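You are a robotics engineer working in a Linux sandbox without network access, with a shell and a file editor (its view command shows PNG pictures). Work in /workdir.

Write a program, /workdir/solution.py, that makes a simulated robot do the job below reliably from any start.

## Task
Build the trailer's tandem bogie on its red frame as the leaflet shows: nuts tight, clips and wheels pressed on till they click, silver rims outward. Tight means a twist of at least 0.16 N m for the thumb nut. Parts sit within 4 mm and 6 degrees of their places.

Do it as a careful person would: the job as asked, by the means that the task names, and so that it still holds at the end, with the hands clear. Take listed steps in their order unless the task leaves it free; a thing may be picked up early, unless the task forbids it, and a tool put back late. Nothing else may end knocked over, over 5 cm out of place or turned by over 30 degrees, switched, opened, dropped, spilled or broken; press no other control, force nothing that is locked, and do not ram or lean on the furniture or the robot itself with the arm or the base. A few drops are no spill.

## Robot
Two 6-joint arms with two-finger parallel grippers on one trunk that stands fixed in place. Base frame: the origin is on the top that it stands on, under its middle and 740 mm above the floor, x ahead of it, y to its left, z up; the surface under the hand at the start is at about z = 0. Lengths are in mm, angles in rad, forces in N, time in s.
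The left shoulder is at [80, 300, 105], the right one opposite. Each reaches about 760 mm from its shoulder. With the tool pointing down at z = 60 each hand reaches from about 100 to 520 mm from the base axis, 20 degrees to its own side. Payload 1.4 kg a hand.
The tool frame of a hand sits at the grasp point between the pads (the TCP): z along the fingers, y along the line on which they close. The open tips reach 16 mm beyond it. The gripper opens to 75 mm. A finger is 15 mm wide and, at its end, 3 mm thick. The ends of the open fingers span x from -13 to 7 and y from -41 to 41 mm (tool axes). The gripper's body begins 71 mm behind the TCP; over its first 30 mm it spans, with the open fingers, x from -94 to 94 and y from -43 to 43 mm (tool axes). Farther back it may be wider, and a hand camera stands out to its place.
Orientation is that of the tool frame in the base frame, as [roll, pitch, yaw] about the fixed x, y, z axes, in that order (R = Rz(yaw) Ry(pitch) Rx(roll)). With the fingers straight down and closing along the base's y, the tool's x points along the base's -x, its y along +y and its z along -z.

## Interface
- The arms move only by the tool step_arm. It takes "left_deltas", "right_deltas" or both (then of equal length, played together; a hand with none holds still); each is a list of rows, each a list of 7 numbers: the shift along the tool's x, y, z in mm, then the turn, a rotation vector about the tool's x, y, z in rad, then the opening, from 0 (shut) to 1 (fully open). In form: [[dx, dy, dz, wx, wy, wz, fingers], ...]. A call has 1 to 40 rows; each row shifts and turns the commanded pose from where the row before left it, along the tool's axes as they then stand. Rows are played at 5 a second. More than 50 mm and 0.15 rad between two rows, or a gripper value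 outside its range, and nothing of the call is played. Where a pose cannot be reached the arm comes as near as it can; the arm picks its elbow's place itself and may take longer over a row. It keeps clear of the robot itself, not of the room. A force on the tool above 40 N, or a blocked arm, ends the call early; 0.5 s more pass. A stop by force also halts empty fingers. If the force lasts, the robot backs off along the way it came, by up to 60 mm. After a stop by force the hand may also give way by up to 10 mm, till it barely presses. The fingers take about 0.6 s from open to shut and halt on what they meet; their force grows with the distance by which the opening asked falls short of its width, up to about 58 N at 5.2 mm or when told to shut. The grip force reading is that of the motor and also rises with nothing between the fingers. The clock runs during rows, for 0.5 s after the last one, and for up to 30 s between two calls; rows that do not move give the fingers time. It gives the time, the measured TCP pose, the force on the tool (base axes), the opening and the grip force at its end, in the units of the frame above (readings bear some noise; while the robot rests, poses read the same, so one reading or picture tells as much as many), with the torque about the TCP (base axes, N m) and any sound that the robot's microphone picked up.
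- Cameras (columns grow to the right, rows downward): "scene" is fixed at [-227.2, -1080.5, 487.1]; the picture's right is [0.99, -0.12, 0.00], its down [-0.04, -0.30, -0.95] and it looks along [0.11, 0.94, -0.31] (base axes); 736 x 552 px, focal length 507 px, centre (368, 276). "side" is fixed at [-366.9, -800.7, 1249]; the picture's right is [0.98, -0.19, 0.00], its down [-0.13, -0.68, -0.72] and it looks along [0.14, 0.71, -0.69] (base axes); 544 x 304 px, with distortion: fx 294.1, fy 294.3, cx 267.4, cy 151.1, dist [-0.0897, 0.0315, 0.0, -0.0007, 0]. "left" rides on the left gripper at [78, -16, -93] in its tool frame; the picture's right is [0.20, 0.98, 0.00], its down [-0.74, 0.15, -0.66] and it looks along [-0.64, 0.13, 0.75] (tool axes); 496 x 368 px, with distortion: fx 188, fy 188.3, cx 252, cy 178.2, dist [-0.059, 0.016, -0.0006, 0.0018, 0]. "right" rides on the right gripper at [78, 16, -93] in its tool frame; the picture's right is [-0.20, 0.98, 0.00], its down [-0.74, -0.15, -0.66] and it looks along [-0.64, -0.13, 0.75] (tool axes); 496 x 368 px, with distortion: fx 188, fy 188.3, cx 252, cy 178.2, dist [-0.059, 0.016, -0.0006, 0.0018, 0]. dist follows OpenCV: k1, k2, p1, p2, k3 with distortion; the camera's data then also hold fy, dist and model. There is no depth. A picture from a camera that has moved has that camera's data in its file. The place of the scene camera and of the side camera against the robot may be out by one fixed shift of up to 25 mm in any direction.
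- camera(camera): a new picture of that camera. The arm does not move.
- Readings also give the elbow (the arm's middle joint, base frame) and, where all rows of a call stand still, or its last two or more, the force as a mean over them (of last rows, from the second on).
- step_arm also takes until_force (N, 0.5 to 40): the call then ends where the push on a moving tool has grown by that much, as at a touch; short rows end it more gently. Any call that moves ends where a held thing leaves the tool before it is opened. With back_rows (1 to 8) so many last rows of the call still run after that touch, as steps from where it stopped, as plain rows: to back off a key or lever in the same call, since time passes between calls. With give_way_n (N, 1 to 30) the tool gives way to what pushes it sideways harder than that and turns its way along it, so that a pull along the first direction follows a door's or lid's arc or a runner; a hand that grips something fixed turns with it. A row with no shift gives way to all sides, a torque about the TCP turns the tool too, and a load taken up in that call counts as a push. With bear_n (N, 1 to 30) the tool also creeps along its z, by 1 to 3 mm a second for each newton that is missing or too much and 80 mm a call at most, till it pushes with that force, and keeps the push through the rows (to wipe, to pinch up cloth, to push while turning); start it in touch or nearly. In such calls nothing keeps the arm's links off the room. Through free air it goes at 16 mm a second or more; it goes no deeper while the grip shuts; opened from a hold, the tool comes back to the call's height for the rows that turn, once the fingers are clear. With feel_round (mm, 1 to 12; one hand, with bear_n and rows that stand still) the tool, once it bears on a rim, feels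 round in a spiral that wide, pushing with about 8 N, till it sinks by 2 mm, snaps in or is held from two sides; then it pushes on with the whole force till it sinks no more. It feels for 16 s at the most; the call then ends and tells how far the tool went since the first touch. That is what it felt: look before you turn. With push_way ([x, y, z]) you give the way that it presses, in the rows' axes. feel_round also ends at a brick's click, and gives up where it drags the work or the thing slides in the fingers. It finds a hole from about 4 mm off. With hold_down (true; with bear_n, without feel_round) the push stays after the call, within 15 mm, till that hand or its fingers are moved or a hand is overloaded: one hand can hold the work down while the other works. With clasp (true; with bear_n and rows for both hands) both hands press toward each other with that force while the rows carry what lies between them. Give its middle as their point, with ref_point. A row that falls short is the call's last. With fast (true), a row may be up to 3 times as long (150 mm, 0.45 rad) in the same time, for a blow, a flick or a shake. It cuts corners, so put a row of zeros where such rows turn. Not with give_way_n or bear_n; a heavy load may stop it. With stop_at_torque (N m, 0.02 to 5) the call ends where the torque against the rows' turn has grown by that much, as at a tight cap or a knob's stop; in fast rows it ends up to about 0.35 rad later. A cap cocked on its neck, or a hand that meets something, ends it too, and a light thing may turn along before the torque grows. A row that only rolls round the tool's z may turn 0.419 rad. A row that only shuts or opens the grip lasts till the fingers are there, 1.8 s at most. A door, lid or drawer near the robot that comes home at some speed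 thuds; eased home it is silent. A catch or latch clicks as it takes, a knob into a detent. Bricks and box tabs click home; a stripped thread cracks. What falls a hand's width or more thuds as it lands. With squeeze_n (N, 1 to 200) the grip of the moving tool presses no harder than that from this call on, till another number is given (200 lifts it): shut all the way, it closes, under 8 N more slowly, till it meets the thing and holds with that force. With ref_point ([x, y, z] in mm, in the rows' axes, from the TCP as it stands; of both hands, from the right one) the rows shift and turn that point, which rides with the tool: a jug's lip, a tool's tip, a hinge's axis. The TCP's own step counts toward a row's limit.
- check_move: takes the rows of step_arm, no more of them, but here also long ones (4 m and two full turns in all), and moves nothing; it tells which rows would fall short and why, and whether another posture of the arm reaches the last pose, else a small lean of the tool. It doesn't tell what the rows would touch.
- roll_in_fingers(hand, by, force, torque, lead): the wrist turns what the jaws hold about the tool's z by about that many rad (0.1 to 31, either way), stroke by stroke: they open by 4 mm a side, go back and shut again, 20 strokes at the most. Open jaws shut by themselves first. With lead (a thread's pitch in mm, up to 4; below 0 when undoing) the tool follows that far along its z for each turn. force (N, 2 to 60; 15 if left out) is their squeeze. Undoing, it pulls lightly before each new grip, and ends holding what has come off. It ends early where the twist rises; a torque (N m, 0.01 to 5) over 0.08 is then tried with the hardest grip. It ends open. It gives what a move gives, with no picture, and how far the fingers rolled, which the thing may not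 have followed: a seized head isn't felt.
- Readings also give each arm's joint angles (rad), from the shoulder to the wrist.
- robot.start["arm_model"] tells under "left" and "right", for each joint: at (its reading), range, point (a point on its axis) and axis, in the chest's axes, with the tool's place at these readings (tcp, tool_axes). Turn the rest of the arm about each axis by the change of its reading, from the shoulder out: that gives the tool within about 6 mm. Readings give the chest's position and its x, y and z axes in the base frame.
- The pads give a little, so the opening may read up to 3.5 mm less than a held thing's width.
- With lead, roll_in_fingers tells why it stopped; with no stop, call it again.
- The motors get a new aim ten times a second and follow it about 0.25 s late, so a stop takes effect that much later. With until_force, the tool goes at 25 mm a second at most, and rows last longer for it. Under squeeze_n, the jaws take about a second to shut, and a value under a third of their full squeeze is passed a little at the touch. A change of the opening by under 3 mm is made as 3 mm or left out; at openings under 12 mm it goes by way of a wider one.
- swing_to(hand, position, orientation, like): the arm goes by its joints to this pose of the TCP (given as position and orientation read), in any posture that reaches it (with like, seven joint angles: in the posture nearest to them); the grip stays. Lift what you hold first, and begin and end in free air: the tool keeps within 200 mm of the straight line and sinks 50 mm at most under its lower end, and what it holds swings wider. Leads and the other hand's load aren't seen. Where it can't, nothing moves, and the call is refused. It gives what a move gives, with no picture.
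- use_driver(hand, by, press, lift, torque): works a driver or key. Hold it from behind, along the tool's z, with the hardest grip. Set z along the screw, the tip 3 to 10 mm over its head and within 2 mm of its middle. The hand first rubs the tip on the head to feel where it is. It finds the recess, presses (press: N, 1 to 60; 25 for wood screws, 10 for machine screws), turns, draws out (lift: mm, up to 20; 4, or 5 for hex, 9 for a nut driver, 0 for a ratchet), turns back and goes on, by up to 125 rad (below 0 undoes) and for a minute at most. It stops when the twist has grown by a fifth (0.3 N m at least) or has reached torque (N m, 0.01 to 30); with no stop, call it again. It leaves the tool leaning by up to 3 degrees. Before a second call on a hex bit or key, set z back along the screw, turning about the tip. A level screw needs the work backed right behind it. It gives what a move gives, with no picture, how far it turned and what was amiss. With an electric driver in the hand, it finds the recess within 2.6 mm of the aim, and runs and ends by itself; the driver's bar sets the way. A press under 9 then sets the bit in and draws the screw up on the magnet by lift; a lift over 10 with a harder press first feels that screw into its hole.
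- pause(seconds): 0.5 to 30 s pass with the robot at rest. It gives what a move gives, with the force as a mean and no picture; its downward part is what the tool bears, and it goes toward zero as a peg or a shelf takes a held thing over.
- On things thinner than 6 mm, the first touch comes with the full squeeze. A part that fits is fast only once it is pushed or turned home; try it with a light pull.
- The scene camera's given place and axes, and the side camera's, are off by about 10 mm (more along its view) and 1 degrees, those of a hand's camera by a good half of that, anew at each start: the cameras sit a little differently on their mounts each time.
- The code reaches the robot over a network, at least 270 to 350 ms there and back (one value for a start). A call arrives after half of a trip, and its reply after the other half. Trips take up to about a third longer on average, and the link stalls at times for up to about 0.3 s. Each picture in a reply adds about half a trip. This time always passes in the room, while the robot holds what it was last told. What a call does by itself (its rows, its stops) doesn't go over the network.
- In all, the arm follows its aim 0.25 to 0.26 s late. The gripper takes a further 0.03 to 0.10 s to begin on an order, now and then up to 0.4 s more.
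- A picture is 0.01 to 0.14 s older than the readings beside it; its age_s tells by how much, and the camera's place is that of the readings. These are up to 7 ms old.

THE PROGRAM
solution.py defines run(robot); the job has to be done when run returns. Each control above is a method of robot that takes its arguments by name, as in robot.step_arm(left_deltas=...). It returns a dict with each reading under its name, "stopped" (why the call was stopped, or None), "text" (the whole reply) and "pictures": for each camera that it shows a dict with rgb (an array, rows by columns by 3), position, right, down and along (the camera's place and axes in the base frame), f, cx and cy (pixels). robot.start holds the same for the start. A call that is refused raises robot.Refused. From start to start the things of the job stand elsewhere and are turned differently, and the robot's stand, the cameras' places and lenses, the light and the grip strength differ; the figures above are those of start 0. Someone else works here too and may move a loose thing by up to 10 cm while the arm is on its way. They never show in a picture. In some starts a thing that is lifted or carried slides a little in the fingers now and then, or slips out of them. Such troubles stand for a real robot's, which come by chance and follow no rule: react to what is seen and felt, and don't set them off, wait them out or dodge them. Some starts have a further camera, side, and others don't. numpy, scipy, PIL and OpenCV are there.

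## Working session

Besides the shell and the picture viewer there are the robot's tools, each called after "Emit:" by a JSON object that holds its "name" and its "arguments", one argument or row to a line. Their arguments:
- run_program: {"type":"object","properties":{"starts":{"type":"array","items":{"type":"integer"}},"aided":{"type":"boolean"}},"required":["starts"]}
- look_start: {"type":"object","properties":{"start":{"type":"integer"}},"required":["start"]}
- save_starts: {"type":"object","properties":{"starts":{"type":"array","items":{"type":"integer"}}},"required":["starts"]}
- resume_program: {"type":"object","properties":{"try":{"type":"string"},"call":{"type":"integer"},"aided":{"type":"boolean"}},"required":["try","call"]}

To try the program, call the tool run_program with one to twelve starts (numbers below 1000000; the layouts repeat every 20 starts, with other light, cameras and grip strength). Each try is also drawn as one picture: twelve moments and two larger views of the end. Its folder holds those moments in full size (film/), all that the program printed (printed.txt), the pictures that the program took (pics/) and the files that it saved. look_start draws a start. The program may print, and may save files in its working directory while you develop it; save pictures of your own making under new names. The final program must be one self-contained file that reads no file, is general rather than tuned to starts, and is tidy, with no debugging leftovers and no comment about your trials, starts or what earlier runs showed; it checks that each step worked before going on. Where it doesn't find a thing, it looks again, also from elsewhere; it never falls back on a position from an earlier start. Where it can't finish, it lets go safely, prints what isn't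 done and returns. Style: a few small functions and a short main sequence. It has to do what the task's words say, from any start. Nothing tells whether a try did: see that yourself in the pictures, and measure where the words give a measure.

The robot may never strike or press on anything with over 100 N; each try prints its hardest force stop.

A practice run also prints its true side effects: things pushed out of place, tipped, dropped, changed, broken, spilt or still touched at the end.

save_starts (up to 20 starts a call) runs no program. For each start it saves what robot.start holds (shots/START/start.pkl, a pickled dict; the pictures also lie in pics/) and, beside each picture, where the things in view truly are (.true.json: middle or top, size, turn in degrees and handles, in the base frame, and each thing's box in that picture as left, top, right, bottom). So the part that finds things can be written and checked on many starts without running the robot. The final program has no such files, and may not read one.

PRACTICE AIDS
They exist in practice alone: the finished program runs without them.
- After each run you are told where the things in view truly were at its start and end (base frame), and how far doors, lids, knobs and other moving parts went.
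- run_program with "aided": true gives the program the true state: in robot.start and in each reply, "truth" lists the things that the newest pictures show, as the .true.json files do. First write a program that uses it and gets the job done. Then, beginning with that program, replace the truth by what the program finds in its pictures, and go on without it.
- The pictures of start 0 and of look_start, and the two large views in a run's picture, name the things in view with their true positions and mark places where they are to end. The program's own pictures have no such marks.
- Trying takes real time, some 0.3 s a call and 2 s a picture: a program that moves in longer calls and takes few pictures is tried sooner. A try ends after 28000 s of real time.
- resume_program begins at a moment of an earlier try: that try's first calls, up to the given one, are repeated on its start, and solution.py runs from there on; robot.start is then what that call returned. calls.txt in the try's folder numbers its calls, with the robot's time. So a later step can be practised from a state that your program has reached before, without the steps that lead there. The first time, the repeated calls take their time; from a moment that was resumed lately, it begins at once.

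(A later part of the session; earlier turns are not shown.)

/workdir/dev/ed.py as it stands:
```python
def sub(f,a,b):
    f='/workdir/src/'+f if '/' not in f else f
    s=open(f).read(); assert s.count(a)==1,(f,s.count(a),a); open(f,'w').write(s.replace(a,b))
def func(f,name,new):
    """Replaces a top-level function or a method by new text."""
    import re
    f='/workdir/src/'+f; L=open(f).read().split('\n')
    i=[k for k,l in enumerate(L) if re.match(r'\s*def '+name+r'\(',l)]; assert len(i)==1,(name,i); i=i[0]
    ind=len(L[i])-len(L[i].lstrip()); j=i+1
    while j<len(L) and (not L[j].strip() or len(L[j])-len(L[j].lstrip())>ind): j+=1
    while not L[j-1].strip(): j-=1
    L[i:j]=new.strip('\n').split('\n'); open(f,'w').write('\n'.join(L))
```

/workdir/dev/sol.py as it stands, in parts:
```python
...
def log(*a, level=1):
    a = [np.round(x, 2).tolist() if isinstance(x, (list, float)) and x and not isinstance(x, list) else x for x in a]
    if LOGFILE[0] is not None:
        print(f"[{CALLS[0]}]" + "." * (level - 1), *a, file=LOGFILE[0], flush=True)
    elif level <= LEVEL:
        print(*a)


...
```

Emit:
{"name": "run_program", "arguments": {
  "starts": [0,1,3,4,6,7,13,16],
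  "aided": true
}}

```text
start 0: the program ran to its end; ended at 1400 s after 757 calls; force stops 0; side effects: none; picture: runs/033_start0/film.png
truly, at the start (base frame, mm): bogie frame middle [296.0, -6.0, 35.0], turned -89.0 degrees; leaf spring middle [484.0, 436.0, 11.0], turned 146.0 degrees; clamp washer middle [536.0, 302.0, 4.0], turned 71.0 degrees; leaf spring middle [263.0, 142.0, 11.0], turned 58.0 degrees; clamp washer middle [412.0, 546.0, 4.0], turned 48.0 degrees; axle middle [236.0, -311.0, 16.0], turned -2.0 degrees; axle middle [444.0, -175.0, 23.0], turned -95.0 degrees; thumb nut middle [477.0, 40.0, 6.0], turned -29.0 degrees; thumb nut middle [482.0, -54.0, 6.0], turned 23.0 degrees; trailer wheel middle [243.0, 324.0, 50.0], turned -96.0 degrees; trailer wheel middle [259.0, -117.0, 50.0], turned -105.0 degrees; trailer wheel middle [237.0, 267.0, 50.0], turned -96.0 degrees; trailer wheel middle [244.0, -173.0, 50.0], turned -105.0 degrees; axle clip middle [316.0, 315.0, 7.0], turned -34.0 degrees; axle clip middle [223.0, 420.0, 7.0], turned -148.0 degrees; axle clip middle [598.0, 330.0, 7.0], turned 138.0 degrees
truly, at the end (base frame, mm): bogie frame middle [296.0, -6.0, 35.0], turned -89.0 degrees; leaf spring middle [295.0, 28.0, 51.0], turned 91.0 degrees; clamp washer middle [297.0, -39.0, 56.0], turned 57.0 degrees; leaf spring middle [297.0, -40.0, 51.0], turned 91.0 degrees; axle middle [297.0, -338.0, 16.0], turned -38.0 degrees; axle middle [348.0, -6.0, 57.0], turned -88.0 degrees; thumb nut middle [295.0, 28.0, 65.0], turned 58.0 degrees; thumb nut middle [297.0, -40.0, 65.0], turned -74.0 degrees; trailer wheel middle [243.0, 324.0, 50.0], turned -96.0 degrees; trailer wheel middle [259.0,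 -117.0, 50.0], turned -105.0 degrees; trailer wheel middle [237.0, 267.0, 50.0], turned -96.0 degrees; trailer wheel middle [244.0, -173.0, 50.0], turned -105.0 degrees; axle clip middle [316.0, 315.0, 7.0], turned -34.0 degrees; model fire extinguisher middle [240.0, -385.0, 22.0], turned -90.0 degrees; model toolbox middle [235.0, -438.0, 16.0], turned -90.0 degrees; side panel middle [313.0, -472.0, 31.0], turned -90.0 degrees
cpu 49 calls 757 troubles 10

start 1: the program ran to its end; ended at 2405 s after 1534 calls; force stops 1, the hardest at 40 N; side effects: none; picture: runs/033_start1/film.png
truly, at the start (base frame, mm): bogie frame middle [370.0, -70.0, 35.0], turned -90.0 degrees; leaf spring middle [473.0, 390.0, 15.0], turned 124.0 degrees; leaf spring middle [553.0, 197.0, 14.0], turned 96.0 degrees; clamp washer middle [620.0, 272.0, 4.0], turned 4.0 degrees; axle middle [395.0, -352.0, 23.0], turned -103.0 degrees; axle middle [445.0, -212.0, 16.0], turned 12.0 degrees; thumb nut middle [510.0, 277.0, 6.0], turned 27.0 degrees; thumb nut middle [400.0, 233.0, 6.0], turned -106.0 degrees; trailer wheel middle [307.0, 204.0, 50.0], turned -77.0 degrees; trailer wheel middle [301.0, -313.0, 50.0], turned -113.0 degrees; trailer wheel middle [319.0, 147.0, 50.0], turned -77.0 degrees; trailer wheel middle [279.0, -366.0, 50.0], turned -113.0 degrees; axle clip middle [277.0, 320.0, 7.0], turned 113.0 degrees; spring rest middle [439.0, 313.0, 12.0], turned -91.0 degrees; axle rest middle [418.0, -357.0, 13.0], turned -103.0 degrees; wheel cradle middle [290.0, -339.0, 11.0], turned -113.0 degrees
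truly, at the end (base frame, mm): bogie frame middle [370.0, -70.0, 35.0], turned -90.0 degrees; leaf spring middle [369.0, -36.0, 51.0], turned 91.0 degrees; clamp washer middle [370.0, -103.0, 56.0], turned -50.0 degrees; leaf spring middle [370.0, -104.0, 51.0], turned 90.0 degrees; axle middle [318.0, -68.0, 57.0], turned -89.0 degrees; axle middle [421.0, -71.0, 57.0], turned 91.0 degrees; thumb nut middle [370.0, -36.0, 65.0], turned 0.0 degrees; thumb nut middle [370.0, -104.0, 65.0], turned -103.0 degrees; trailer wheel middle [420.0, 1.0, 57.0], turned 1.0 degrees; trailer wheel middle [423.0, -143.0, 57.0], turned -179.0 degrees; trailer wheel middle [317.0, 4.0, 57.0], turned -179.0 degrees; trailer wheel middle [318.0, -140.0, 57.0], turned 1.0 degrees; axle clip middle [422.0, -104.0, 60.0], turned 89.0 degrees; axle clip middle [421.0, -36.0, 60.0], turned -90.0 degrees; model fire extinguisher middle [290.0, -485.0, 22.0], turned -90.0 degrees; model toolbox middle [285.0, -538.0, 16.0], turned -90.0 degrees
The bogie is built.
cpu 68 calls 1534 troubles 6

start 3: the program ran to its end; ended at 1998 s after 1173 calls; force stops 0; side effects: none; picture: runs/033_start3/film.png
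truly, at the start (base frame, mm): bogie frame middle [362.0, -78.0, 35.0], turned -87.0 degrees; leaf spring middle [528.0, 354.0, 11.0], turned 107.0 degrees; clamp washer middle [474.0, 18.0, 4.0], turned -28.0 degrees; leaf spring middle [392.0, 384.0, 11.0], turned 127.0 degrees; clamp washer middle [523.0, -15.0, 4.0], turned 42.0 degrees; axle middle [553.0, -423.0, 16.0], turned 46.0 degrees; axle middle [370.0, -215.0, 16.0], turned 3.0 degrees; thumb nut middle [178.0, 190.0, 6.0], turned -55.0 degrees; thumb nut middle [231.0, 183.0, 6.0], turned -34.0 degrees; trailer wheel middle [366.0, 183.0, 50.0], turned -95.0 degrees; trailer wheel middle [230.0, -287.0, 50.0], turned -79.0 degrees; trailer wheel middle [361.0, 125.0, 50.0], turned -95.0 degrees; trailer wheel middle [240.0, -344.0, 50.0], turned -79.0 degrees; axle clip middle [271.0, 30.0, 7.0], turned -120.0 degrees; axle clip middle [552.0, 213.0, 7.0], turned -22.0 degrees; axle clip middle [424.0, 18.0, 7.0], turned -177.0 degrees
truly, at the end (base frame, mm): bogie frame middle [362.0, -78.0, 35.0], turned -87.0 degrees; leaf spring middle [361.0, -44.0, 51.0], turned 93.0 degrees; clamp washer middle [360.0, -44.0, 56.0], turned -34.0 degrees; leaf spring middle [364.0, -112.0, 51.0], turned 93.0 degrees; clamp washer middle [364.0, -111.0, 56.0], turned 171.0 degrees; axle middle [310.0, -82.0, 57.0], turned -87.0 degrees; axle middle [414.0, -77.0, 57.0], turned -87.0 degrees; thumb nut middle [364.0, -112.0, 65.0], turned -175.0 degrees; thumb nut middle [360.0, -44.0, 65.0], turned 25.0 degrees; trailer wheel middle [411.0, -5.0, 57.0], turned 3.0 degrees; trailer wheel middle [313.0, -154.0, 57.0], turned -177.0 degrees; trailer wheel middle [307.0, -10.0, 57.0], turned -177.0 degrees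; trailer wheel middle [309.0, -248.0, 13.0], turned -57.0 degrees; axle clip middle [416.0, -109.0, 60.0], turned -87.0 degrees; axle clip middle [309.0, -47.0, 60.0], turned -87.0 degrees; axle clip middle [413.0, -42.0, 60.0], turned -88.0 degrees
cpu 65 calls 1173 troubles 10

start 4: the program ran to its end; ended at 2537 s after 1704 calls; force stops 3, the hardest at 42 N; side effects: none; picture: runs/033_start4/film.png
truly, at the start (base frame, mm): bogie frame middle [309.0, -134.0, 35.0], turned 117.0 degrees; leaf spring middle [483.0, 320.0, 11.0], turned -140.0 degrees; clamp washer middle [321.0, 66.0, 4.0], turned 52.0 degrees; leaf spring middle [537.0, 173.0, 11.0], turned -176.0 degrees; clamp washer middle [337.0, 452.0, 4.0], turned 106.0 degrees; axle middle [214.0, -403.0, 16.0], turned 147.0 degrees; axle middle [497.0, -299.0, 23.0], turned -90.0 degrees; thumb nut middle [310.0, 381.0, 6.0], turned 35.0 degrees; thumb nut middle [391.0, 99.0, 6.0], turned 164.0 degrees; trailer wheel middle [239.0, 214.0, 50.0], turned -91.0 degrees; trailer wheel middle [350.0, -277.0, 50.0], turned -91.0 degrees; trailer wheel middle [239.0, 156.0, 50.0], turned -91.0 degrees; trailer wheel middle [349.0, -335.0, 50.0], turned -91.0 degrees; axle clip middle [246.0, -2.0, 7.0], turned 97.0 degrees; axle clip middle [524.0, 3.0, 7.0], turned 153.0 degrees; axle clip middle [320.0, 316.0, 7.0], turned -53.0 degrees
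truly, at the end (base frame, mm): bogie frame middle [309.0, -134.0, 35.0], turned 117.0 degrees; leaf spring middle [324.0, -165.0, 51.0], turned -63.0 degrees; clamp washer middle [324.0, -164.0, 56.0], turned -25.0 degrees; leaf spring middle [294.0, -104.0, 51.0], turned -63.0 degrees; clamp washer middle [294.0, -104.0, 56.0], turned -61.0 degrees; axle middle [264.0, -159.0, 57.0], turned -64.0 degrees; axle middle [356.0, -112.0, 57.0], turned -63.0 degrees; thumb nut middle [294.0, -104.0, 65.0], turned -47.0 degrees; thumb nut middle [324.0, -164.0, 65.0], turned 136.0 degrees; trailer wheel middle [239.0, 214.0, 50.0], turned -91.0 degrees; trailer wheel middle [163.0, 60.0, 43.0], turned -121.0 degrees; trailer wheel middle [239.0, 156.0, 50.0], turned -91.0 degrees; trailer wheel middle [388.0, -176.0, 57.0], turned -154.0 degrees; axle clip middle [370.0, -141.0, 60.0], turned 117.0 degrees; axle clip middle [247.0, -128.0, 60.0], turned -63.0 degrees; axle clip middle [340.0, -80.0, 60.0], turned -64.0 degrees
cpu 65 calls 1704 troubles 8

start 6: the program ran to its end; ended at 260 s after 130 calls; force stops 0; side effects: none; picture: runs/033_start6/film.png
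truly, at the start (base frame, mm): bogie frame middle [241.0, -81.0, 35.0], turned 119.0 degrees; leaf spring middle [639.0, 328.0, 15.0], turned 83.0 degrees; clamp washer middle [441.0, 5.0, 4.0], turned -55.0 degrees; leaf spring middle [463.0, 96.0, 20.0], turned -48.0 degrees; clamp washer middle [602.0, 224.0, 4.0], turned 79.0 degrees; axle middle [435.0, -324.0, 23.0], turned -101.0 degrees; axle middle [482.0, -333.0, 23.0], turned -101.0 degrees; thumb nut middle [403.0, 323.0, 6.0], turned 139.0 degrees; trailer wheel middle [280.0, 207.0, 50.0], turned -64.0 degrees; trailer wheel middle [264.0, -287.0, 50.0], turned -91.0 degrees; trailer wheel middle [305.0, 155.0, 50.0], turned -64.0 degrees; trailer wheel middle [263.0, -345.0, 50.0], turned -91.0 degrees; axle clip middle [348.0, 393.0, 7.0], turned -159.0 degrees; axle clip middle [396.0, 69.0, 7.0], turned 102.0 degrees; axle clip middle [370.0, -243.0, 7.0], turned -114.0 degrees; axle clip middle [495.0, -160.0, 7.0], turned -59.0 degrees
truly, at the end (base frame, mm): bogie frame middle [241.0, -81.0, 35.0], turned 119.0 degrees; leaf spring middle [257.0, -111.0, 51.0], turned -61.0 degrees; leaf spring middle [463.0, 96.0, 20.0], turned -48.0 degrees; axle middle [435.0, -324.0, 23.0], turned -101.0 degrees; axle middle [482.0, -333.0, 23.0], turned -101.0 degrees; thumb nut middle [403.0, 323.0, 6.0], turned 139.0 degrees; thumb nut middle [277.0, 71.0, 6.0], turned -49.0 degrees; trailer wheel middle [280.0, 207.0, 50.0], turned -64.0 degrees; trailer wheel middle [264.0, -287.0, 50.0], turned -91.0 degrees; trailer wheel middle [305.0, 155.0, 50.0], turned -64.0 degrees; trailer wheel middle [263.0, -345.0, 50.0], turned -91.0 degrees; axle clip middle [396.0, 69.0, 7.0], turned 102.0 degrees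; model fire extinguisher middle [290.0, -485.0, 22.0], turned -90.0 degrees; side panel middle [363.0, -572.0, 31.0], turned -90.0 degrees; side panel middle [396.0, -572.0, 31.0], turned -90.0 degrees; model toolbox middle [285.0, -538.0, 16.0], turned -90.0 degrees
cpu 44 calls 130 troubles 10

start 7: the program ran to its end; ended at 2207 s after 1254 calls; force stops 3, the hardest at 42 N; side effects: bg clip1 is still touched; picture: runs/033_start7/film.png
truly, at the start (base frame, mm): bogie frame middle [277.0, -17.0, 35.0], turned -93.0 degrees; leaf spring middle [377.0, 275.0, 26.0], turned 22.0 degrees; clamp washer middle [108.0, 116.0, 4.0], turned 87.0 degrees; leaf spring middle [376.0, 441.0, 11.0], turned -105.0 degrees; clamp washer middle [581.0, 263.0, 4.0], turned 19.0 degrees; axle middle [384.0, -119.0, 16.0], turned 179.0 degrees; axle middle [271.0, -308.0, 16.0], turned -146.0 degrees; thumb nut middle [462.0, 54.0, 6.0], turned -147.0 degrees; trailer wheel middle [262.0, 249.0, 50.0], turned -82.0 degrees; trailer wheel middle [163.0, -136.0, 50.0], turned -104.0 degrees; trailer wheel middle [270.0, 192.0, 50.0], turned -82.0 degrees; trailer wheel middle [149.0, -192.0, 50.0], turned -104.0 degrees; axle clip middle [530.0, 306.0, 7.0], turned -157.0 degrees; axle clip middle [485.0, 154.0, 7.0], turned 147.0 degrees; axle clip middle [454.0, 353.0, 7.0], turned -52.0 degrees; axle clip middle [280.0, -134.0, 7.0], turned -20.0 degrees
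truly, at the end (base frame, mm): bogie frame middle [277.0, -17.0, 35.0], turned -93.0 degrees; leaf spring middle [275.0, -51.0, 51.0], turned 87.0 degrees; clamp washer middle [277.0, 16.0, 56.0], turned -159.0 degrees; leaf spring middle [279.0, 17.0, 51.0], turned -93.0 degrees; clamp washer middle [275.0, -52.0, 56.0], turned 63.0 degrees; axle middle [225.0, -16.0, 57.0], turned -93.0 degrees; axle middle [329.0, -22.0, 57.0], turned -93.0 degrees; thumb nut middle [275.0, -51.0, 65.0], turned 164.0 degrees; thumb nut middle [278.0, 17.0, 65.0], turned -146.0 degrees; trailer wheel middle [262.0, 249.0, 50.0], turned -82.0 degrees; trailer wheel middle [163.0, -136.0, 50.0], turned -104.0 degrees; trailer wheel middle [270.0, 192.0, 50.0], turned -82.0 degrees; trailer wheel middle [149.0, -192.0, 50.0], turned -104.0 degrees; axle clip middle [227.0, 19.0, 60.0], turned 87.0 degrees; axle clip middle [326.0, -58.0, 118.0], turned 88.0 degrees; axle clip middle [331.0, 14.0, 60.0], turned -93.0 degrees
cpu 75 calls 1254 troubles 10

start 13: the program ran to its end; ended at 1930 s after 1051 calls; force stops 0; side effects: none; picture: runs/033_start13/film.png
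truly, at the start (base frame, mm): bogie frame middle [304.0, -75.0, 35.0], turned 94.0 degrees; leaf spring middle [435.0, 446.0, 11.0], turned 23.0 degrees; clamp washer middle [196.0, 283.0, 4.0], turned 12.0 degrees; leaf spring middle [354.0, 76.0, 11.0], turned -71.0 degrees; clamp washer middle [138.0, 197.0, 4.0], turned 15.0 degrees; axle middle [405.0, -271.0, 23.0], turned -56.0 degrees; axle middle [445.0, -245.0, 23.0], turned -56.0 degrees; thumb nut middle [507.0, 343.0, 6.0], turned -50.0 degrees; thumb nut middle [461.0, 66.0, 6.0], turned -42.0 degrees; trailer wheel middle [276.0, 271.0, 50.0], turned -86.0 degrees; trailer wheel middle [262.0, -275.0, 50.0], turned -73.0 degrees; trailer wheel middle [280.0, 213.0, 50.0], turned -86.0 degrees; trailer wheel middle [279.0, -330.0, 50.0], turned -73.0 degrees; axle clip middle [150.0, 63.0, 7.0], turned -80.0 degrees; axle clip middle [356.0, 284.0, 7.0], turned -9.0 degrees; axle clip middle [457.0, 338.0, 7.0], turned -159.0 degrees
truly, at the end (base frame, mm): bogie frame middle [304.0, -75.0, 35.0], turned 94.0 degrees; leaf spring middle [303.0, -42.0, 51.0], turned 94.0 degrees; clamp washer middle [306.0, -109.0, 56.0], turned 39.0 degrees; leaf spring middle [306.0, -109.0, 51.0], turned -86.0 degrees; clamp washer middle [302.0, -41.0, 56.0], turned -168.0 degrees; axle middle [356.0, -71.0, 57.0], turned 93.0 degrees; axle middle [252.0, -78.0, 57.0], turned 94.0 degrees; thumb nut middle [306.0, -109.0, 65.0], turned -158.0 degrees; thumb nut middle [302.0, -41.0, 65.0], turned -69.0 degrees; trailer wheel middle [395.0, 211.0, 24.0], turned 74.0 degrees; trailer wheel middle [262.0, -275.0, 50.0], turned -73.0 degrees; trailer wheel middle [282.0, 213.0, 50.0], turned -175.0 degrees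; trailer wheel middle [279.0, -330.0, 50.0], turned -73.0 degrees; axle clip middle [254.0, -113.0, 60.0], turned -86.0 degrees; axle clip middle [207.0, 2.0, 7.0], turned -63.0 degrees; axle clip middle [251.0, -45.0, 60.0], turned -86.0 degrees
cpu 59 calls 1051 troubles 10

start 16: the program ran to its end; ended at 1664 s after 956 calls; force stops 0; side effects: none; picture: runs/033_start16/film.png
truly, at the start (base frame, mm): bogie frame middle [370.0, -20.0, 35.0], turned -90.0 degrees; leaf spring middle [556.0, 319.0, 11.0], turned 92.0 degrees; leaf spring middle [453.0, 467.0, 11.0], turned -56.0 degrees; clamp washer middle [342.0, 85.0, 4.0], turned -118.0 degrees; axle middle [305.0, -319.0, 16.0], turned -171.0 degrees; axle middle [396.0, -131.0, 16.0], turned 21.0 degrees; thumb nut middle [505.0, 72.0, 6.0], turned -121.0 degrees; trailer wheel middle [370.0, 254.0, 50.0], turned -84.0 degrees; trailer wheel middle [271.0, -176.0, 50.0], turned -96.0 degrees; trailer wheel middle [375.0, 196.0, 50.0], turned -84.0 degrees; trailer wheel middle [265.0, -234.0, 50.0], turned -96.0 degrees; axle clip middle [427.0, 84.0, 7.0], turned -89.0 degrees; axle clip middle [663.0, 338.0, 7.0], turned 14.0 degrees; axle clip middle [341.0, 320.0, 7.0], turned -178.0 degrees; spring rest middle [430.0, 350.0, 12.0], turned -90.0 degrees; wheel cradle middle [372.0, 225.0, 11.0], turned -84.0 degrees
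truly, at the end (base frame, mm): bogie frame middle [347.0, 62.0, 42.0], turned -93.0 degrees; leaf spring middle [348.0, 96.0, 58.0], turned 87.0 degrees; leaf spring middle [344.0, 28.0, 58.0], turned -93.0 degrees; axle middle [293.0, 64.0, 61.0], turned -93.0 degrees; axle middle [397.0, 58.0, 67.0], turned 87.0 degrees; trailer wheel middle [370.0, 254.0, 50.0], turned -77.0 degrees; trailer wheel middle [271.0, -176.0, 50.0], turned -96.0 degrees; trailer wheel middle [375.0, 197.0, 50.0], turned -14.0 degrees; trailer wheel middle [265.0, -234.0, 50.0], turned -96.0 degrees; axle clip middle [663.0, 338.0, 7.0], turned 14.0 degrees; spring rest middle [430.0, 350.0, 12.0], turned -90.0 degrees; peg board middle [480.0, 195.0, 8.0], turned -90.0 degrees; model fire extinguisher middle [290.0, -435.0, 22.0], turned -90.0 degrees; model toolbox middle [285.0, -488.0, 16.0], turned -90.0 degrees; tail lamp middle [292.0, -550.0, 20.0], turned -90.0 degrees; tail lamp block middle [292.0, -570.0, 8.0], turned -90.0 degrees
  r = _umath_linalg.det(a, signature=signature)
rm/_rotation.pyx", line 1159, in scipy.spatial.transform._rotation.Rotation.from_matrix
    u, s, vh = gufunc(a, signature=signature)
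               ~~~~~~^^^^^^^^^^^^^^^^^^^^^^^^
    raise LinAlgError("SVD did not converge")
numpy.linalg.LinAlgError: SVD did not converge

cpu 51 calls 956 troubles 7
```

```bash
cd /workdir; sed -n '15,21p;71,77p' /tmp/mon.txt; for d in runs/033*; do echo $d $(grep checkpoint $d/log.txt | head -1 | cut -d' ' -f3-) '...' $(grep checkpoint $d/log.txt | tail -1); done
```

```text
05:36
Mem:            3984        1786        1907          13         515        2198
5.04 3.22 1.30 2/166 5085
  RSS %CPU CMD
05:52
Mem:            3984        1654        2127          13         435        2330
0.22 0.31 0.56 3/163 5165
  RSS %CPU CMD
runs/033_start0 leaf spring cpu 33 t 88 at 05:35 rss 295 ... [741] checkpoint axle cpu 49 t 1375 at 05:52 rss 295
runs/033_start1 leaf spring cpu 34 t 85 at 05:35 rss 295 ... [1508] checkpoint wheel cpu 67 t 2367 at 06:10 rss 295
runs/033_start13 leaf spring cpu 33 t 88 at 05:35 rss 295 ... [1045] checkpoint clip cpu 57 t 1913 at 06:00 rss 295
runs/033_start16 leaf spring cpu 34 t 88 at 05:35 rss 295 ... [948] checkpoint clip cpu 51 t 1633 at 05:57 rss 295
runs/033_start3 leaf spring cpu 33 t 87 at 05:35 rss 295 ... [1172] checkpoint wheel cpu 64 t 1996 at 06:03 rss 295
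runs/033_start4 leaf spring cpu 34 t 85 at 05:35 rss 295 ... [1704] checkpoint wheel cpu 65 t 2537 at 06:13 rss 295
runs/033_start6 leaf spring cpu 34 t 86 at 05:35 rss 295 ... [129] checkpoint leaf spring cpu 44 t 258 at 05:37 rss 295
runs/033_start7 leaf spring cpu 33 t 88 at 05:35 rss 298 ... [1212] checkpoint clip cpu 72 t 2140 at 06:03 rss 298
```

```bash
cd /workdir
cat > dev/lg.sh <<'E'
#!/bin/sh
# lg.sh run start from to [level2]
awk -v a=$3 -v b=$4 -v l=${5:-1} '{n=$1; gsub(/[^0-9]/,"",n); d=gsub(/\./,".",$1); if (n+0>=a && n+0<=b && d<l) print}' /workdir/runs/$1_start$2/log.txt | grep -v " frame 0\.[5678]\|checkpoint" | sed 's/  */ /g; s/\[ /[/g; s/; the commanded pose is now the measured one//' | cut -c1-${W:-190}
E
chmod +x dev/lg.sh; for s in 0 1 3 4 6 7 13 16; do echo "== $s"; grep "TROUBLE" runs/033_start$s/log.txt | sed 's/TROUBLE //; s/; the commanded.*//; s/(the readings.*//' | cut -c1-110 | tr '\n' ';'; echo; done
```

```text
== 0
[223] the washer doesn't go on;[256] the fingers met something;[658] the axle has moved;[663] the axle isn't where it was;[688] the grip on the axle is wrong;[703] the grip on the axle is wrong;[706] the arm fell short;[722] the grip on the axle is wrong;[739] the grip on the axle is wrong;[755] the grip on the axle is wrong;
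== 1
[172] the washer isn't where it was;[692] the clip has moved;[771] stopped in row 1 (right hand): the force on the tool passed its limit at 40 N ;[785] the clip doesn't snap;[865] the clip has moved;[1088] the wheel doesn't go on;
== 3
[808] stopped in row 5 (right hand): the held thing left the tool;[951] the wheel doesn't go on;[1165] no grip on the wheel;[1166] no grip on the wheel;[1167] no grip on the wheel;[1168] no grip on the wheel;[1169] no grip on the wheel;[1170] no grip on the wheel;[1171] no grip on the wheel;[1172] no grip on the wheel;
== 4
[596] stopped in row 1 (right hand): the force on the tool passed its limit at 42 N ;[620] stopped in row 1 (right hand): the force on the tool passed its limit at 42 N ;[916] stopped in row 1 (right hand): the force on the tool passed its limit at 40 N ;[1035] the wheel doesn't go on;[1205] the wheel doesn't go on;[1359] the wheel doesn't go on;[1537] the wheel doesn't go on;[1690] the wheel doesn't go on;
== 6
[120] no grip on the leaf spring;[121] no grip on the leaf spring;[122] no grip on the leaf spring;[123] no grip on the leaf spring;[124] no grip on the leaf spring;[125] no grip on the leaf spring;[126] no grip on the leaf spring;[127] no grip on the leaf spring;[128] no grip on the leaf spring;[129] no grip on the leaf spring;
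== 7
[488] stopped in row 4 (right hand): the held thing left the tool;[711] stopped in row 1 (right hand): the force on the tool passed its limit at 40 N ;[765] stopped in row 1 (right hand): the force on the tool passed its limit at 42 N ;[792] stopped in row 1 (right hand): the force on the tool passed its limit at 42 N ;[925] the clip doesn't snap;[942] the clip doesn't snap;[1158] the clip doesn't snap;[1178] the clip doesn't snap;[1210] the arm fell short;[1252] the clip doesn't snap;
== 13
[133] the arm fell short;[135] stopped in row 37 (left hand): the arm was blocked (hand on the robot's body);[141] the arm fell short;[183] stopped in row 32 (left hand): the arm was blocked (arm near the robot's body);[192] the arm fell short;[197] the arm fell short;[853] stopped in row 1 (right hand): the arm was blocked;[910] the clip doesn't snap;[1024] a pose is out of reach;[1050] the clip isn't where it was;
== 16
[219] the arm fell short;[221] the arm fell short;[223] the arm fell short;[225] the arm fell short;[232] the arm fell short;[314] the frame has moved;[421] the thumb nut doesn't go on;[956] stopped in row 32 (left hand): the arm was blocked (hand on something outside);
```

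```bash
cd /workdir && for s in 1 4 7 13; do echo "== $s"; grep -h "led in clip\|pressed\|TEXT heard" runs/033_start$s/log.txt | sed 's/  */ /g; s/\[ /[/g' | cut -c1-150 | head -24; done
```

```text
== 1
[631] led in clip 3 0 0.0 [-0.3 0.7 -1.8] [-0.1, 0.0, 1.5] (328.2,-28.9,75.1 yaw 91 z [0.0, -0.31, -0.95])
[634] TEXT heard: snap
[634] pressed 23 -5.0 [-0.6 0.5] [2.5, -1.3, 18.8]
[673] led in clip 2 0 0.8 [0. -0.3 0.8] [-2.2, -1.6, 1.2] (432.2,-36.5,73.4 yaw -89 z [-0.01, 0.44, -0.9])
[678] TEXT heard: snap
[678] pressed 30 -7.0 [-4.4 -3.7] [1.1, 0.8, 26.3]
[749] led in clip 0 0 8.7 [-1. -0.9 2.6] [0.3, -0.1, 6.9] (433.0,-106.6,79.3 yaw -89 z [-0.0, 0.36, -0.93])
[762] led in clip 0 1 8.4 [-0.8 -0.4 2.4] [2.3, 1.8, 7.3] (432.8,-105.8,79.6 yaw -89 z [-0.0, 0.36, -0.93])
[783] led in clip 0 0 6.1 [0.2 -0. -0.2] [0.6, -0.7, 2.0] (433.2,-105.9,80.2 yaw -89 z [-0.0, 0.37, -0.93])
[784] pressed 14 -8.1 [0.1 -3.4] [0.9, -0.9, 7.7]
[842] led in clip 0 0 0.1 [0. 0. 0.1] [3.4, -2.8, 1.9] (433.6,-92.8,73.8 yaw 91 z [0.01, -0.63, -0.78])
[846] TEXT heard: snap | stops so far: 1, the hardest at 40 N
[846] pressed 27 -9.2 [-2.4 5. ] [1.8, -1.6, 21.7]
[934] led in clip 1 0 0.7 [-0.5 -0.7 0.7] [1.4, 0.7, 4.5] (329.9,-100.5,71.8 yaw -89 z [-0.0, -0.05, -1.0])
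[936] TEXT heard: snap | stops so far: 1, the hardest at 40 N
[936] pressed 19 -1.3 [-1.2 0. ] [-3.6, -1.5, 15.0]
[1172] TEXT heard: snap | stops so far: 1, the hardest at 40 N
[1339] TEXT heard: snap | stops so far: 1, the hardest at 40 N
[1400] TEXT heard: snap | stops so far: 1, the hardest at 40 N
[1528] TEXT heard: snap | stops so far: 1, the hardest at 40 N
== 4
[586] led in clip 3 0 -0.2 [-0.2 -0.1 -0.2] [-1.0, -1.6, 4.2] (238.7,-129.4,72.9 yaw 116 z [-0.05, 0.08, -1.0])
[612] led in clip 3 0 -0.4 [-0.9 0.3 -0.4] [-0.1, -1.6, 6.2] (239.1,-129.4,72.8 yaw 116 z [-0.06, 0.12, -0.99])
[669] led in clip 0 0 0.8 [-0.1 -0.2 0.8] [-2.9, -2.5, 4.7] (361.8,-143.3,70.6 yaw -64 z [-0.01, 0.02, -1.0])
[672] pressed 23 -2.3 [-0.8 -0.2] [-0.5, 1.2, 23.0]
[709] led in clip 3 0 0.2 [-0.3 -0.4 0.2] [1.1, 0.1, 3.8] (241.1,-134.7,73.7 yaw 116 z [-0.23, 0.45, -0.86])
[712] pressed 23 -4.4 [0.4 -2.2] [-1.0, 0.3, 23.1]
[745] led in clip 2 0 1.2 [0.4 0.9 0.2] [3.8, -3.8, 4.5] (328.1,-79.2,74.8 yaw 117 z [0.13, -0.25, -0.96])
[749] pressed 27 -7.4 [-1.7 2.4] [-1.0, 2.0, 21.5]
[786] led in clip 1 0 0.6 [0.1 0.1 0.6] [-0.7, 4.0, 7.6] (266.2,-186.4,72.8 yaw -63 z [0.08, -0.17, -0.98])
[789] pressed 23 -3.2 [-0.9 1.5] [-1.8, 0.5, 22.4]
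== 7
[624] led in clip 3 0 0.7 [-0.4 0.3 0.7] [0.2, 0.0, 3.0] (220.7,27.0,73.4 yaw 89 z [-0.0, -0.14, -0.99])
[627] TEXT heard: snap
[627] pressed 23 -3.4 [-1.4 0.2] [-1.2, -0.9, 20.6]
[666] led in clip 2 0 -0.3 [0.5 0.6 -0.3] [-2.2, 1.6, 1.8] (324.1,24.8,72.6 yaw 90 z [0.0, 0.09, -1.0])
[668] TEXT heard: snap
[668] pressed 19 -4.4 [0.5 -1.6] [-1.7, 1.3, 15.2]
[702] led in clip 1 0 0.2 [-0.4 -0.6 0.2] [-0.1, 1.7, 2.9] (218.4,-37.8,73.0 yaw -91 z [-0.0, -0.18, -0.98])
[757] led in clip 0 0 -0.7 [-0.3 -1.3 -0.7] [0.8, 1.2, 6.3] (322.8,-42.1,72.5 yaw -91 z [0.0, 0.14, -0.99])
[784] led in clip 0 0 -0.1 [-0.1 -1.2 -0.1] [-0.7, -0.5, 3.5] (322.5,-41.6,71.8 yaw -91 z [0.0, 0.12, -0.99])
[848] led in clip 1 0 1.3 [-0.3 -0.9 1.3] [-0.7, -0.5, 8.3] (218.5,-43.2,71.0 yaw -90 z [0.01, 0.21, -0.98])
[851] TEXT heard: snap | stops so far: 3, the hardest at 42 N
[851] pressed 23 -0.7 [-1.1 -2.1] [-1.0, -1.4, 20.5]
[921] led in clip 0 0 2.8 [0.4 1.1 -1.7] [-1.5, 0.8, 1.6] (322.9,-39.3,76.5 yaw 90 z [-0.0, -0.38, -0.92])
[924] pressed 23 -11.3 [-4.2 4. ] [-0.3, 0.2, 23.0]
[938] led in clip 0 0 -1.5 [-0.3 2.1 -5.3] [0.7, -1.1, 3.1] (323.5,-39.4,76.6 yaw 90 z [-0.0, -0.38, -0.92])
[941] pressed 23 -10.8 [-4. 4.] [-0.7, 1.6, 22.4]
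[1157] led in clip 0 0 -0.0 [-0.3 -0.5 -6.1] [0.4, 1.7, 0.9] (322.9,-51.0,79.8 yaw -91 z [0.01, 0.5, -0.86])
[1157] pressed 8 -6.1 [-0.3 -0.5] [0.4, 1.7, 0.9]
[1175] led in clip 0 0 4.9 [-0.3 -0.5 -1.2] [-1.7, 0.1, 0.9] (322.8,-50.9,79.9 yaw -90 z [0.01, 0.52, -0.86])
[1177] pressed 19 -9.5 [-0.9 -2. ] [0.5, 0.3, 17.9]
[1247] led in clip 0 0 -0.7 [-1.5 -0.6 -0.7] [0.1, 0.7, 4.0] (324.1,-35.4,69.7 yaw 90 z [-0.02, -0.86, -0.51])
[1251] pressed 27 -13.3 [-10. 1.3] [-2.9, 4.8, 25.3]
== 13
[641] led in clip 1 0 0.3 [-0.5 0.6 0.3] [2.9, 2.5, 5.4] (248.9,-121.3,73.9 yaw -89 z [-0.01, 0.04, -1.0])
[646] TEXT heard: snap | stops so far: 2
[646] pressed 30 -3.8 [-1.6 0.8] [-0.8, 0.5, 24.4]
[711] led in clip 3 0 -0.0 [0.3 -1.4 -0. ] [0.5, 0.8, 0.8] (247.7,-50.8,73.0 yaw 91 z [0.01, -0.21, -0.98])
[714] TEXT heard: snap | stops so far: 2
[714] pressed 23 -2.3 [-1. -0.8] [1.1, 1.2, 15.8]
[751] led in clip 0 0 8.9 [-0.4 -0.3 8.9] [0.4, 0.6, 7.3] (352.4,-118.4,73.0 yaw -88 z [-0.01, -0.04, -1.0])
[765] led in clip 0 1 1.4 [0.9 0.4 1.4] [4.0, 3.6, 1.9] (353.1,-119.8,73.7 yaw -89 z [-0.0, -0.07, -1.0])
[769] TEXT heard: snap | stops so far: 2
[769] pressed 27 -4.4 [0.1 2.4] [1.6, -0.7, 23.7]
[843] led in clip 2 0 8.2 [-1.4 -1. 2.3] [-4.3, -4.5, 2.4] (351.4,-51.3,78.8 yaw -88 z [-0.01, 0.11, -0.99])
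[898] led in clip 2 0 8.2 [-1.7 1.7 6.4] [-4.9, 5.3, 5.6] (352.0,-46.5,74.8 yaw 92 z [0.01, -0.37, -0.93])
[909] pressed 41 6.2 [-2.2 2.2] [-1.5, 0.3, 5.1]
[928] led in clip 2 0 47.5 [2.3 -3.5 45.8] [-2.6, 3.6, -1.3] (351.3,-47.1,74.5 yaw 92 z [0.01, -0.36, -0.93])
[945] led in clip 2 1 27.9 [-0.9 -0.9 26.3] [5.2, -4.1, 1.7] (351.0,-47.2,74.3 yaw 92 z [0.01, -0.38, -0.92])
[962] led in clip 2 2 37.0 [0.9 -2.6 35.3] [1.9, -1.0, 0.7] (351.5,-47.1,75.1 yaw 92 z [0.01, -0.38, -0.92])
[979] led in clip 2 3 44.8 [1. -2.8 43.1] [0.2, -0.2, 0.2] (350.8,-47.4,74.3 yaw 92 z [0.01, -0.38, -0.92])
[996] led in clip 2 4 30.8 [3.1 -4.4 29.1] [-0.1, 0.4, -0.5] (351.6,-47.0,74.7 yaw 92 z [0.01, -0.38, -0.92])
[1022] led in clip 2 5 3.1 [-0. -1.3 1.5] [-1.4, 1.3, 0.5] (351.1,-47.3,74.4 yaw 92 z [0.0, -0.38, -0.92])
```

```bash
cd /workdir && dev/lg.sh 033 4 580 625 2 | grep -v settle; echo; dev/lg.sh 033 13 835 915 2 | grep -v "settle\|choose\|inspect"
```

```text
[580] TEXT head pan, tilt: [-0.073, 0.806]
[581] TEXT head pan, tilt: [-0.073, 0.806]
[582] TEXT head pan, tilt: [-0.073, 0.806]
[583] TEXT head pan, tilt: [-0.073, 0.806]
[584] TEXT head pan, tilt: [-0.073, 0.806]
[585] TEXT head pan, tilt: [-0.073, 0.806]
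[586] TEXT head pan, tilt: [-0.073, 0.806]
[586] led in clip 3 0 -0.2 [-0.2 -0.1 -0.2] [-1.0, -1.6, 4.2] (238.7,-129.4,72.9 yaw 116 z [-0.05, 0.08, -1.0])
[586]. press 8 -0.2 [-0.2 -0.1] [-0. -0. -0.1] [-1.0, -1.6, 4.2]
[587] TEXT head pan, tilt: [-0.073, 0.806]
[587]. press 14 -1.0 [-0.2 -0.9] [-0.4 0.1 0.1] [-0.2, -0.2, 7.5]
[588] TEXT head pan, tilt: [-0.073, 0.806]
[588]. press 19 -1.8 [-0.3 -1.6] [-0.7 0.2 -0.1] [-1.5, -1.5, 13.2]
[589] TEXT head pan, tilt: [-0.073, 0.806]
[589]. press 23 -2.6 [-0.3 -1.6] [-0.6 0.1 0.1] [0.7, -0.2, 19.6]
[590] TEXT head pan, tilt: [-0.073, 0.806]
[590]. press 27 -3.5 [-0.8 -2.1] [-0.8 0.2 0.1] [-0.7, -0.3, 21.9]
[591] TEXT head pan, tilt: [-0.073, 0.806]
[591]. press 30 -6.9 [-2.6 -3. ] [-1.2 0.9 0.3] [-0.5, 1.0, 24.8]
[592] TEXT head pan, tilt: [-0.073, 0.806]
[592]. press 33 -7.5 [-2.6 -3.5] [-1.2 0.8 0.3] [0.4, 0.9, 28.8]
[593] TEXT head pan, tilt: [-0.073, 0.806]
[593]. press 36 -7.7 [-3. -3.4] [-1. 0.6 0.2] [-2.3, -0.7, 32.2]
[594] TEXT head pan, tilt: [-0.073, 0.806]
[594]. press 39 -8.1 [-3.1 -3.4] [-1.1 0.5 0.3] [0.1, -0.1, 35.9]
[595] TEXT head pan, tilt: [-0.073, 0.806]
[595]. press 41 -8.3 [-3.1 -3.5] [-1.2 0.6 0.3] [-0.5, 0.5, 39.9]
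[596] TEXT head pan, tilt: [-0.073, 0.806] | stops so far: 1, the hardest at 42 N | stopped in row 1 (right hand): the force on the tool passed its limit at 42 N (the readings are from after
[596] TROUBLE stopped in row 1 (right hand): the force on the tool passed its limit at 42 N (the readings are from after the stop)
[597] TEXT head pan, tilt: [-0.073, 0.806] | stops so far: 1, the hardest at 42 N
[598] TEXT head pan, tilt: [-0.073, 0.806] | stops so far: 1, the hardest at 42 N
[599] TEXT head pan, tilt: [-0.073, 0.806] | stops so far: 1, the hardest at 42 N
[599]. route 0 0.0
[600] TEXT head pan, tilt: [-0.073, 0.806] | stops so far: 1, the hardest at 42 N
[601] TEXT head pan, tilt: [-0.073, 0.806] | stops so far: 1, the hardest at 42 N
[602] TEXT head pan, tilt: [-0.073, 0.806] | stops so far: 1, the hardest at 42 N
[603] load 0.69 0.71 [0.2 -0.2 -0.3] [0. -1.9 -0. ] 23.0
[604] TEXT head pan, tilt: [-0.073, 0.806] | stops so far: 1, the hardest at 42 N
[605] TEXT head pan, tilt: [-0.073, 0.806] | stops so far: 1, the hardest at 42 N
[606] TEXT head pan, tilt: [-0.073, 0.806] | stops so far: 1, the hardest at 42 N
[607] TEXT head pan, tilt: [-0.073, 0.806] | stops so far: 1, the hardest at 42 N
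[608] TEXT head pan, tilt: [-0.073, 0.806] | stops so far: 1, the hardest at 42 N
[609] TEXT head pan, tilt: [-0.073, 0.806] | stops so far: 1, the hardest at 42 N
[610] TEXT head pan, tilt: [-0.073, 0.806] | stops so far: 1, the hardest at 42 N
[611] TEXT head pan, tilt: [-0.073, 0.806] | stops so far: 1, the hardest at 42 N
[612] TEXT head pan, tilt: [-0.073, 0.806] | stops so far: 1, the hardest at 42 N
[612] led in clip 3 0 -0.4 [-0.9 0.3 -0.4] [-0.1, -1.6, 6.2] (239.1,-129.4,72.8 yaw 116 z [-0.06, 0.12, -0.99])
[612]. press 8 -0.4 [-0.9 0.3] [-0.1 0.6 0.1] [-0.1, -1.6, 6.2]
[613] TEXT head pan, tilt: [-0.073, 0.806] | stops so far: 1, the hardest at 42 N
[613]. press 14 -1.7 [-0.5 -1.1] [-0.6 0.5 0.1] [1.3, -0.4, 14.1]
[614] TEXT head pan, tilt: [-0.073, 0.806] | stops so far: 1, the hardest at 42 N
[614]. press 19 -2.3 [-0.5 -1.4] [-0.8 0.6 0.1] [-0.3, -1.0, 19.0]
[615] TEXT head pan, tilt: [-0.073, 0.806] | stops so far: 1, the hardest at 42 N
[615]. press 23 -3.9 [-1.9 -2.6] [-1. 0.8 0.3] [0.3, 0.3, 22.5]
[616] TEXT head pan, tilt: [-0.073, 0.806] | stops so far: 1, the hardest at 42 N
[616]. press 27 -7.0 [-2.8 -3.1] [-1.2 1.2 0.2] [-0.4, 1.0, 25.9]
[617] TEXT head pan, tilt: [-0.073, 0.806] | stops so far: 1, the hardest at 42 N
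[617]. press 30 -7.2 [-2.7 -3.4] [-1.2 1. 0.2] [-1.0, -0.1, 32.6]
[618] TEXT head pan, tilt: [-0.073, 0.806] | stops so far: 1, the hardest at 42 N
[618]. press 33 -7.6 [-3.1 -3.3] [-1.2 1.1 0.4] [-2.2, 0.2, 34.3]
[619] TEXT head pan, tilt: [-0.073, 0.806] | stops so far: 1, the hardest at 42 N
[619]. press 36 -8.2 [-3.4 -3.3] [-1.3 1.1 0.4] [1.0, -1.6, 38.5]
[620] TEXT head pan, tilt: [-0.073, 0.806] | stops so far: 2, the hardest at 42 N | stopped in row 1 (right hand): the force on the tool passed its limit at 42 N (the readings are from after
[620] TROUBLE stopped in row 1 (right hand): the force on the tool passed its limit at 42 N (the readings are from after the stop)
[621] TEXT head pan, tilt: [-0.073, 0.806] | stops so far: 2, the hardest at 42 N
[622] TEXT head pan, tilt: [-0.073, 0.806] | stops so far: 2, the hardest at 42 N
[622] drop 19.0 15.9 (260.0,10.0,7.5 yaw 0 z [0.0, 0.0, 1.0]) 0.0
[623] TEXT head pan, tilt: [-0.073, 0.806] | stops so far: 2, the hardest at 42 N
[623]. route 4 0.0
[624] TEXT head pan, tilt: [-0.073, 0.806] | stops so far: 2, the hardest at 42 N
[625] load 0.67 0.64 [-0.3 -0. 0.4] [0. 0.7 -0. ] 23.0

[835] load 0.57 0.59 [0.1 0.1 -0. ] [-0. -4. 0.] 23.1
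[836] TEXT stops so far: 2
[837] TEXT stops so far: 2
[838] TEXT stops so far: 2
[839] TEXT stops so far: 2
[840] TEXT stops so far: 2
[841] TEXT stops so far: 2
[842] TEXT stops so far: 2
[843] TEXT stops so far: 2
[843] led in clip 2 0 8.2 [-1.4 -1. 2.3] [-4.3, -4.5, 2.4] (351.4,-51.3,78.8 yaw -88 z [-0.01, 0.11, -0.99])
[843]. press 8 2.3 [-1.4 -1. ] [-0.1 -0.1 -0. ] [-4.3, -4.5, 2.4]
[844] TEXT stops so far: 2
[844]. press 14 1.9 [-2. -0.6] [0.2 0.2 0.3] [3.0, 2.3, 10.7]
[845] TEXT stops so far: 2
[845]. press 19 0.8 [-1.9 -1. ] [0.2 0.2 0.2] [-2.9, -2.0, 12.5]
[846] TEXT stops so far: 2
[846]. press 23 -0.2 [-2. -0.9] [0.2 0.4 0.3] [-3.0, -2.3, 17.1]
[847] TEXT stops so far: 2
[847]. press 27 -0.6 [-2.3 -0.8] [0.2 0.5 0.4] [-2.9, -2.4, 20.4]
[848] TEXT stops so far: 2
[848]. press 30 -2.5 [-3.1 -1.4] [0. 0.7 0.3] [-2.1, -2.4, 23.5]
[849] TEXT stops so far: 2
[849]. press 33 -5.9 [-3.7 -1.7] [-0.3 1.2 0.2] [-0.5, -1.3, 27.9]
[850] TEXT stops so far: 2
[850]. press 36 -7.5 [-3.8 -1.9] [-0.2 1. 0.3] [0.0, -1.3, 32.0]
[851] TEXT stops so far: 2
[851]. press 39 -8.3 [-4. -1.7] [0. 1. 0.3] [-1.2, 0.1, 34.8]
[852] TEXT stops so far: 2
[852]. press 41 -9.3 [-4.3 -1.9] [0.3 0.7 0.2] [-0.2, -0.1, 39.0]
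[853] TEXT stops so far: 3 | stopped in row 1 (right hand): the arm was blocked
[853] TROUBLE stopped in row 1 (right hand): the arm was blocked
[854] TEXT stops so far: 3
[855] TEXT stops so far: 3
[855] drop inf 19.5 (290.0,50.0,7.5 yaw 0 z [0.0, 0.0, 1.0]) 0.0
[856] TEXT stops so far: 3
[856]. route 8 0.0
[857] TEXT stops so far: 3
[858] load 0.62 0.62 [-0.2 -0. 0.1] [0. 1.8 0. ] 23.1
[859] TEXT stops so far: 3
[860] TEXT stops so far: 3
[861] TEXT stops so far: 3
[862] TEXT stops so far: 3
[863] TEXT stops so far: 3
[864] TEXT stops so far: 3
[865] TEXT stops so far: 3
[866] TEXT stops so far: 3
[867] TEXT stops so far: 3
[868] TEXT stops so far: 3
[868]. route 23 4.0
[869] TEXT stops so far: 3
[870] TEXT stops so far: 3
[870] route 24 44.0
[871] TEXT stops so far: 3
[872]. route 0 0.0
[873] TEXT stops so far: 3
[874]. route 0 0.0
[875] TEXT stops so far: 3
[876] TEXT stops so far: 3
[877] TEXT stops so far: 3
[878] TEXT stops so far: 3
[879] hover clip 0.62 [0.2 0. -0.4] [0.1 0.2 -0.2] (285.6,50.6,19.2 yaw -179 z [0.34, 0.01, -0.94])
[880] TEXT stops so far: 3
[881] TEXT stops so far: 3
[882] TEXT stops so far: 3
[883] TEXT stops so far: 3
[883] gripped 0.2 23.1 [-0.3 0. 0.4]
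[884] TEXT stops so far: 3
[884]. route 6 0.0
[885] TEXT stops so far: 3
[886] TEXT stops so far: 3
[887] load 0.62 0.46 [-0.1 0.1 -0. ] [-0. 1.2 0.1] 23.1
[888] TEXT stops so far: 3
[889] TEXT stops so far: 3
[890] TEXT stops so far: 3
[891] TEXT stops so far: 3
[892] TEXT stops so far: 3
[893] TEXT stops so far: 3
[894] TEXT stops so far: 3
[895] TEXT stops so far: 3
[896] TEXT stops so far: 3
[897] TEXT stops so far: 3
[898] TEXT stops so far: 3
[898] led in clip 2 0 8.2 [-1.7 1.7 6.4] [-4.9, 5.3, 5.6] (352.0,-46.5,74.8 yaw 92 z [0.01, -0.37, -0.93])
[898]. press 8 6.4 [-1.7 1.7] [0.2 0.1 0.1] [-4.9, 5.3, 5.6]
[899] TEXT stops so far: 3
[899]. press 14 6.3 [-1.9 2.6] [0.3 0. 0.1] [2.9, -2.4, 9.6]
[900] TEXT stops so far: 3
[900]. press 19 5.7 [-2.9 2.7] [0.8 -0.1 -0. ] [1.7, -1.1, 14.6]
[901] TEXT stops so far: 3
[901]. press 23 4.8 [-2.8 3.6] [0.7 -0.5 0.2] [1.8, -1.0, 20.2]
[902] TEXT stops so far: 3
[902]. press 27 2.7 [-4. 5.4] [1.3 -0.3 0.2] [-2.5, 2.4, 22.9]
[903] TEXT stops so far: 3
[903]. press 30 -1.9 [-4.9 6.4] [2. 0.3 0.1] [-2.8, 2.2, 24.9]
[904] TEXT stops so far: 3
[904]. press 33 -2.3 [-4.7 6.6] [2. 0.2 0.2] [0.8, -0.2, 31.4]
[905] TEXT stops so far: 3
[905]. press 36 -2.8 [-5. 7.1] [2. 0.2 0.2] [1.3, -1.4, 35.6]
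[906] TEXT stops so far: 3
[906]. press 39 6.2 [-2.2 1.8] [0.3 -0.8 0.1] [-2.6, -0.1, 5.0]
[907] TEXT stops so far: 3
[907]. press 41 6.1 [-2.2 2.2] [0.9 -0.3 -0. ] [-0.4, 0.9, 4.7]
[908] TEXT stops so far: 3
[908]. press 41 6.2 [-2.2 2.1] [1.2 -0.2 0. ] [-0.4, -0.1, 6.0]
[909] TEXT stops so far: 3
[909] pressed 41 6.2 [-2.2 2.2] [-1.5, 0.3, 5.1]
[910] TEXT stops so far: 3
[910] TROUBLE the clip doesn't snap
[911] TEXT stops so far: 3
[911]. route 0 0.0
[912] TEXT stops so far: 3
[913] TEXT stops so far: 3
[914] TEXT stops so far: 3
[915] TEXT stops so far: 3
```

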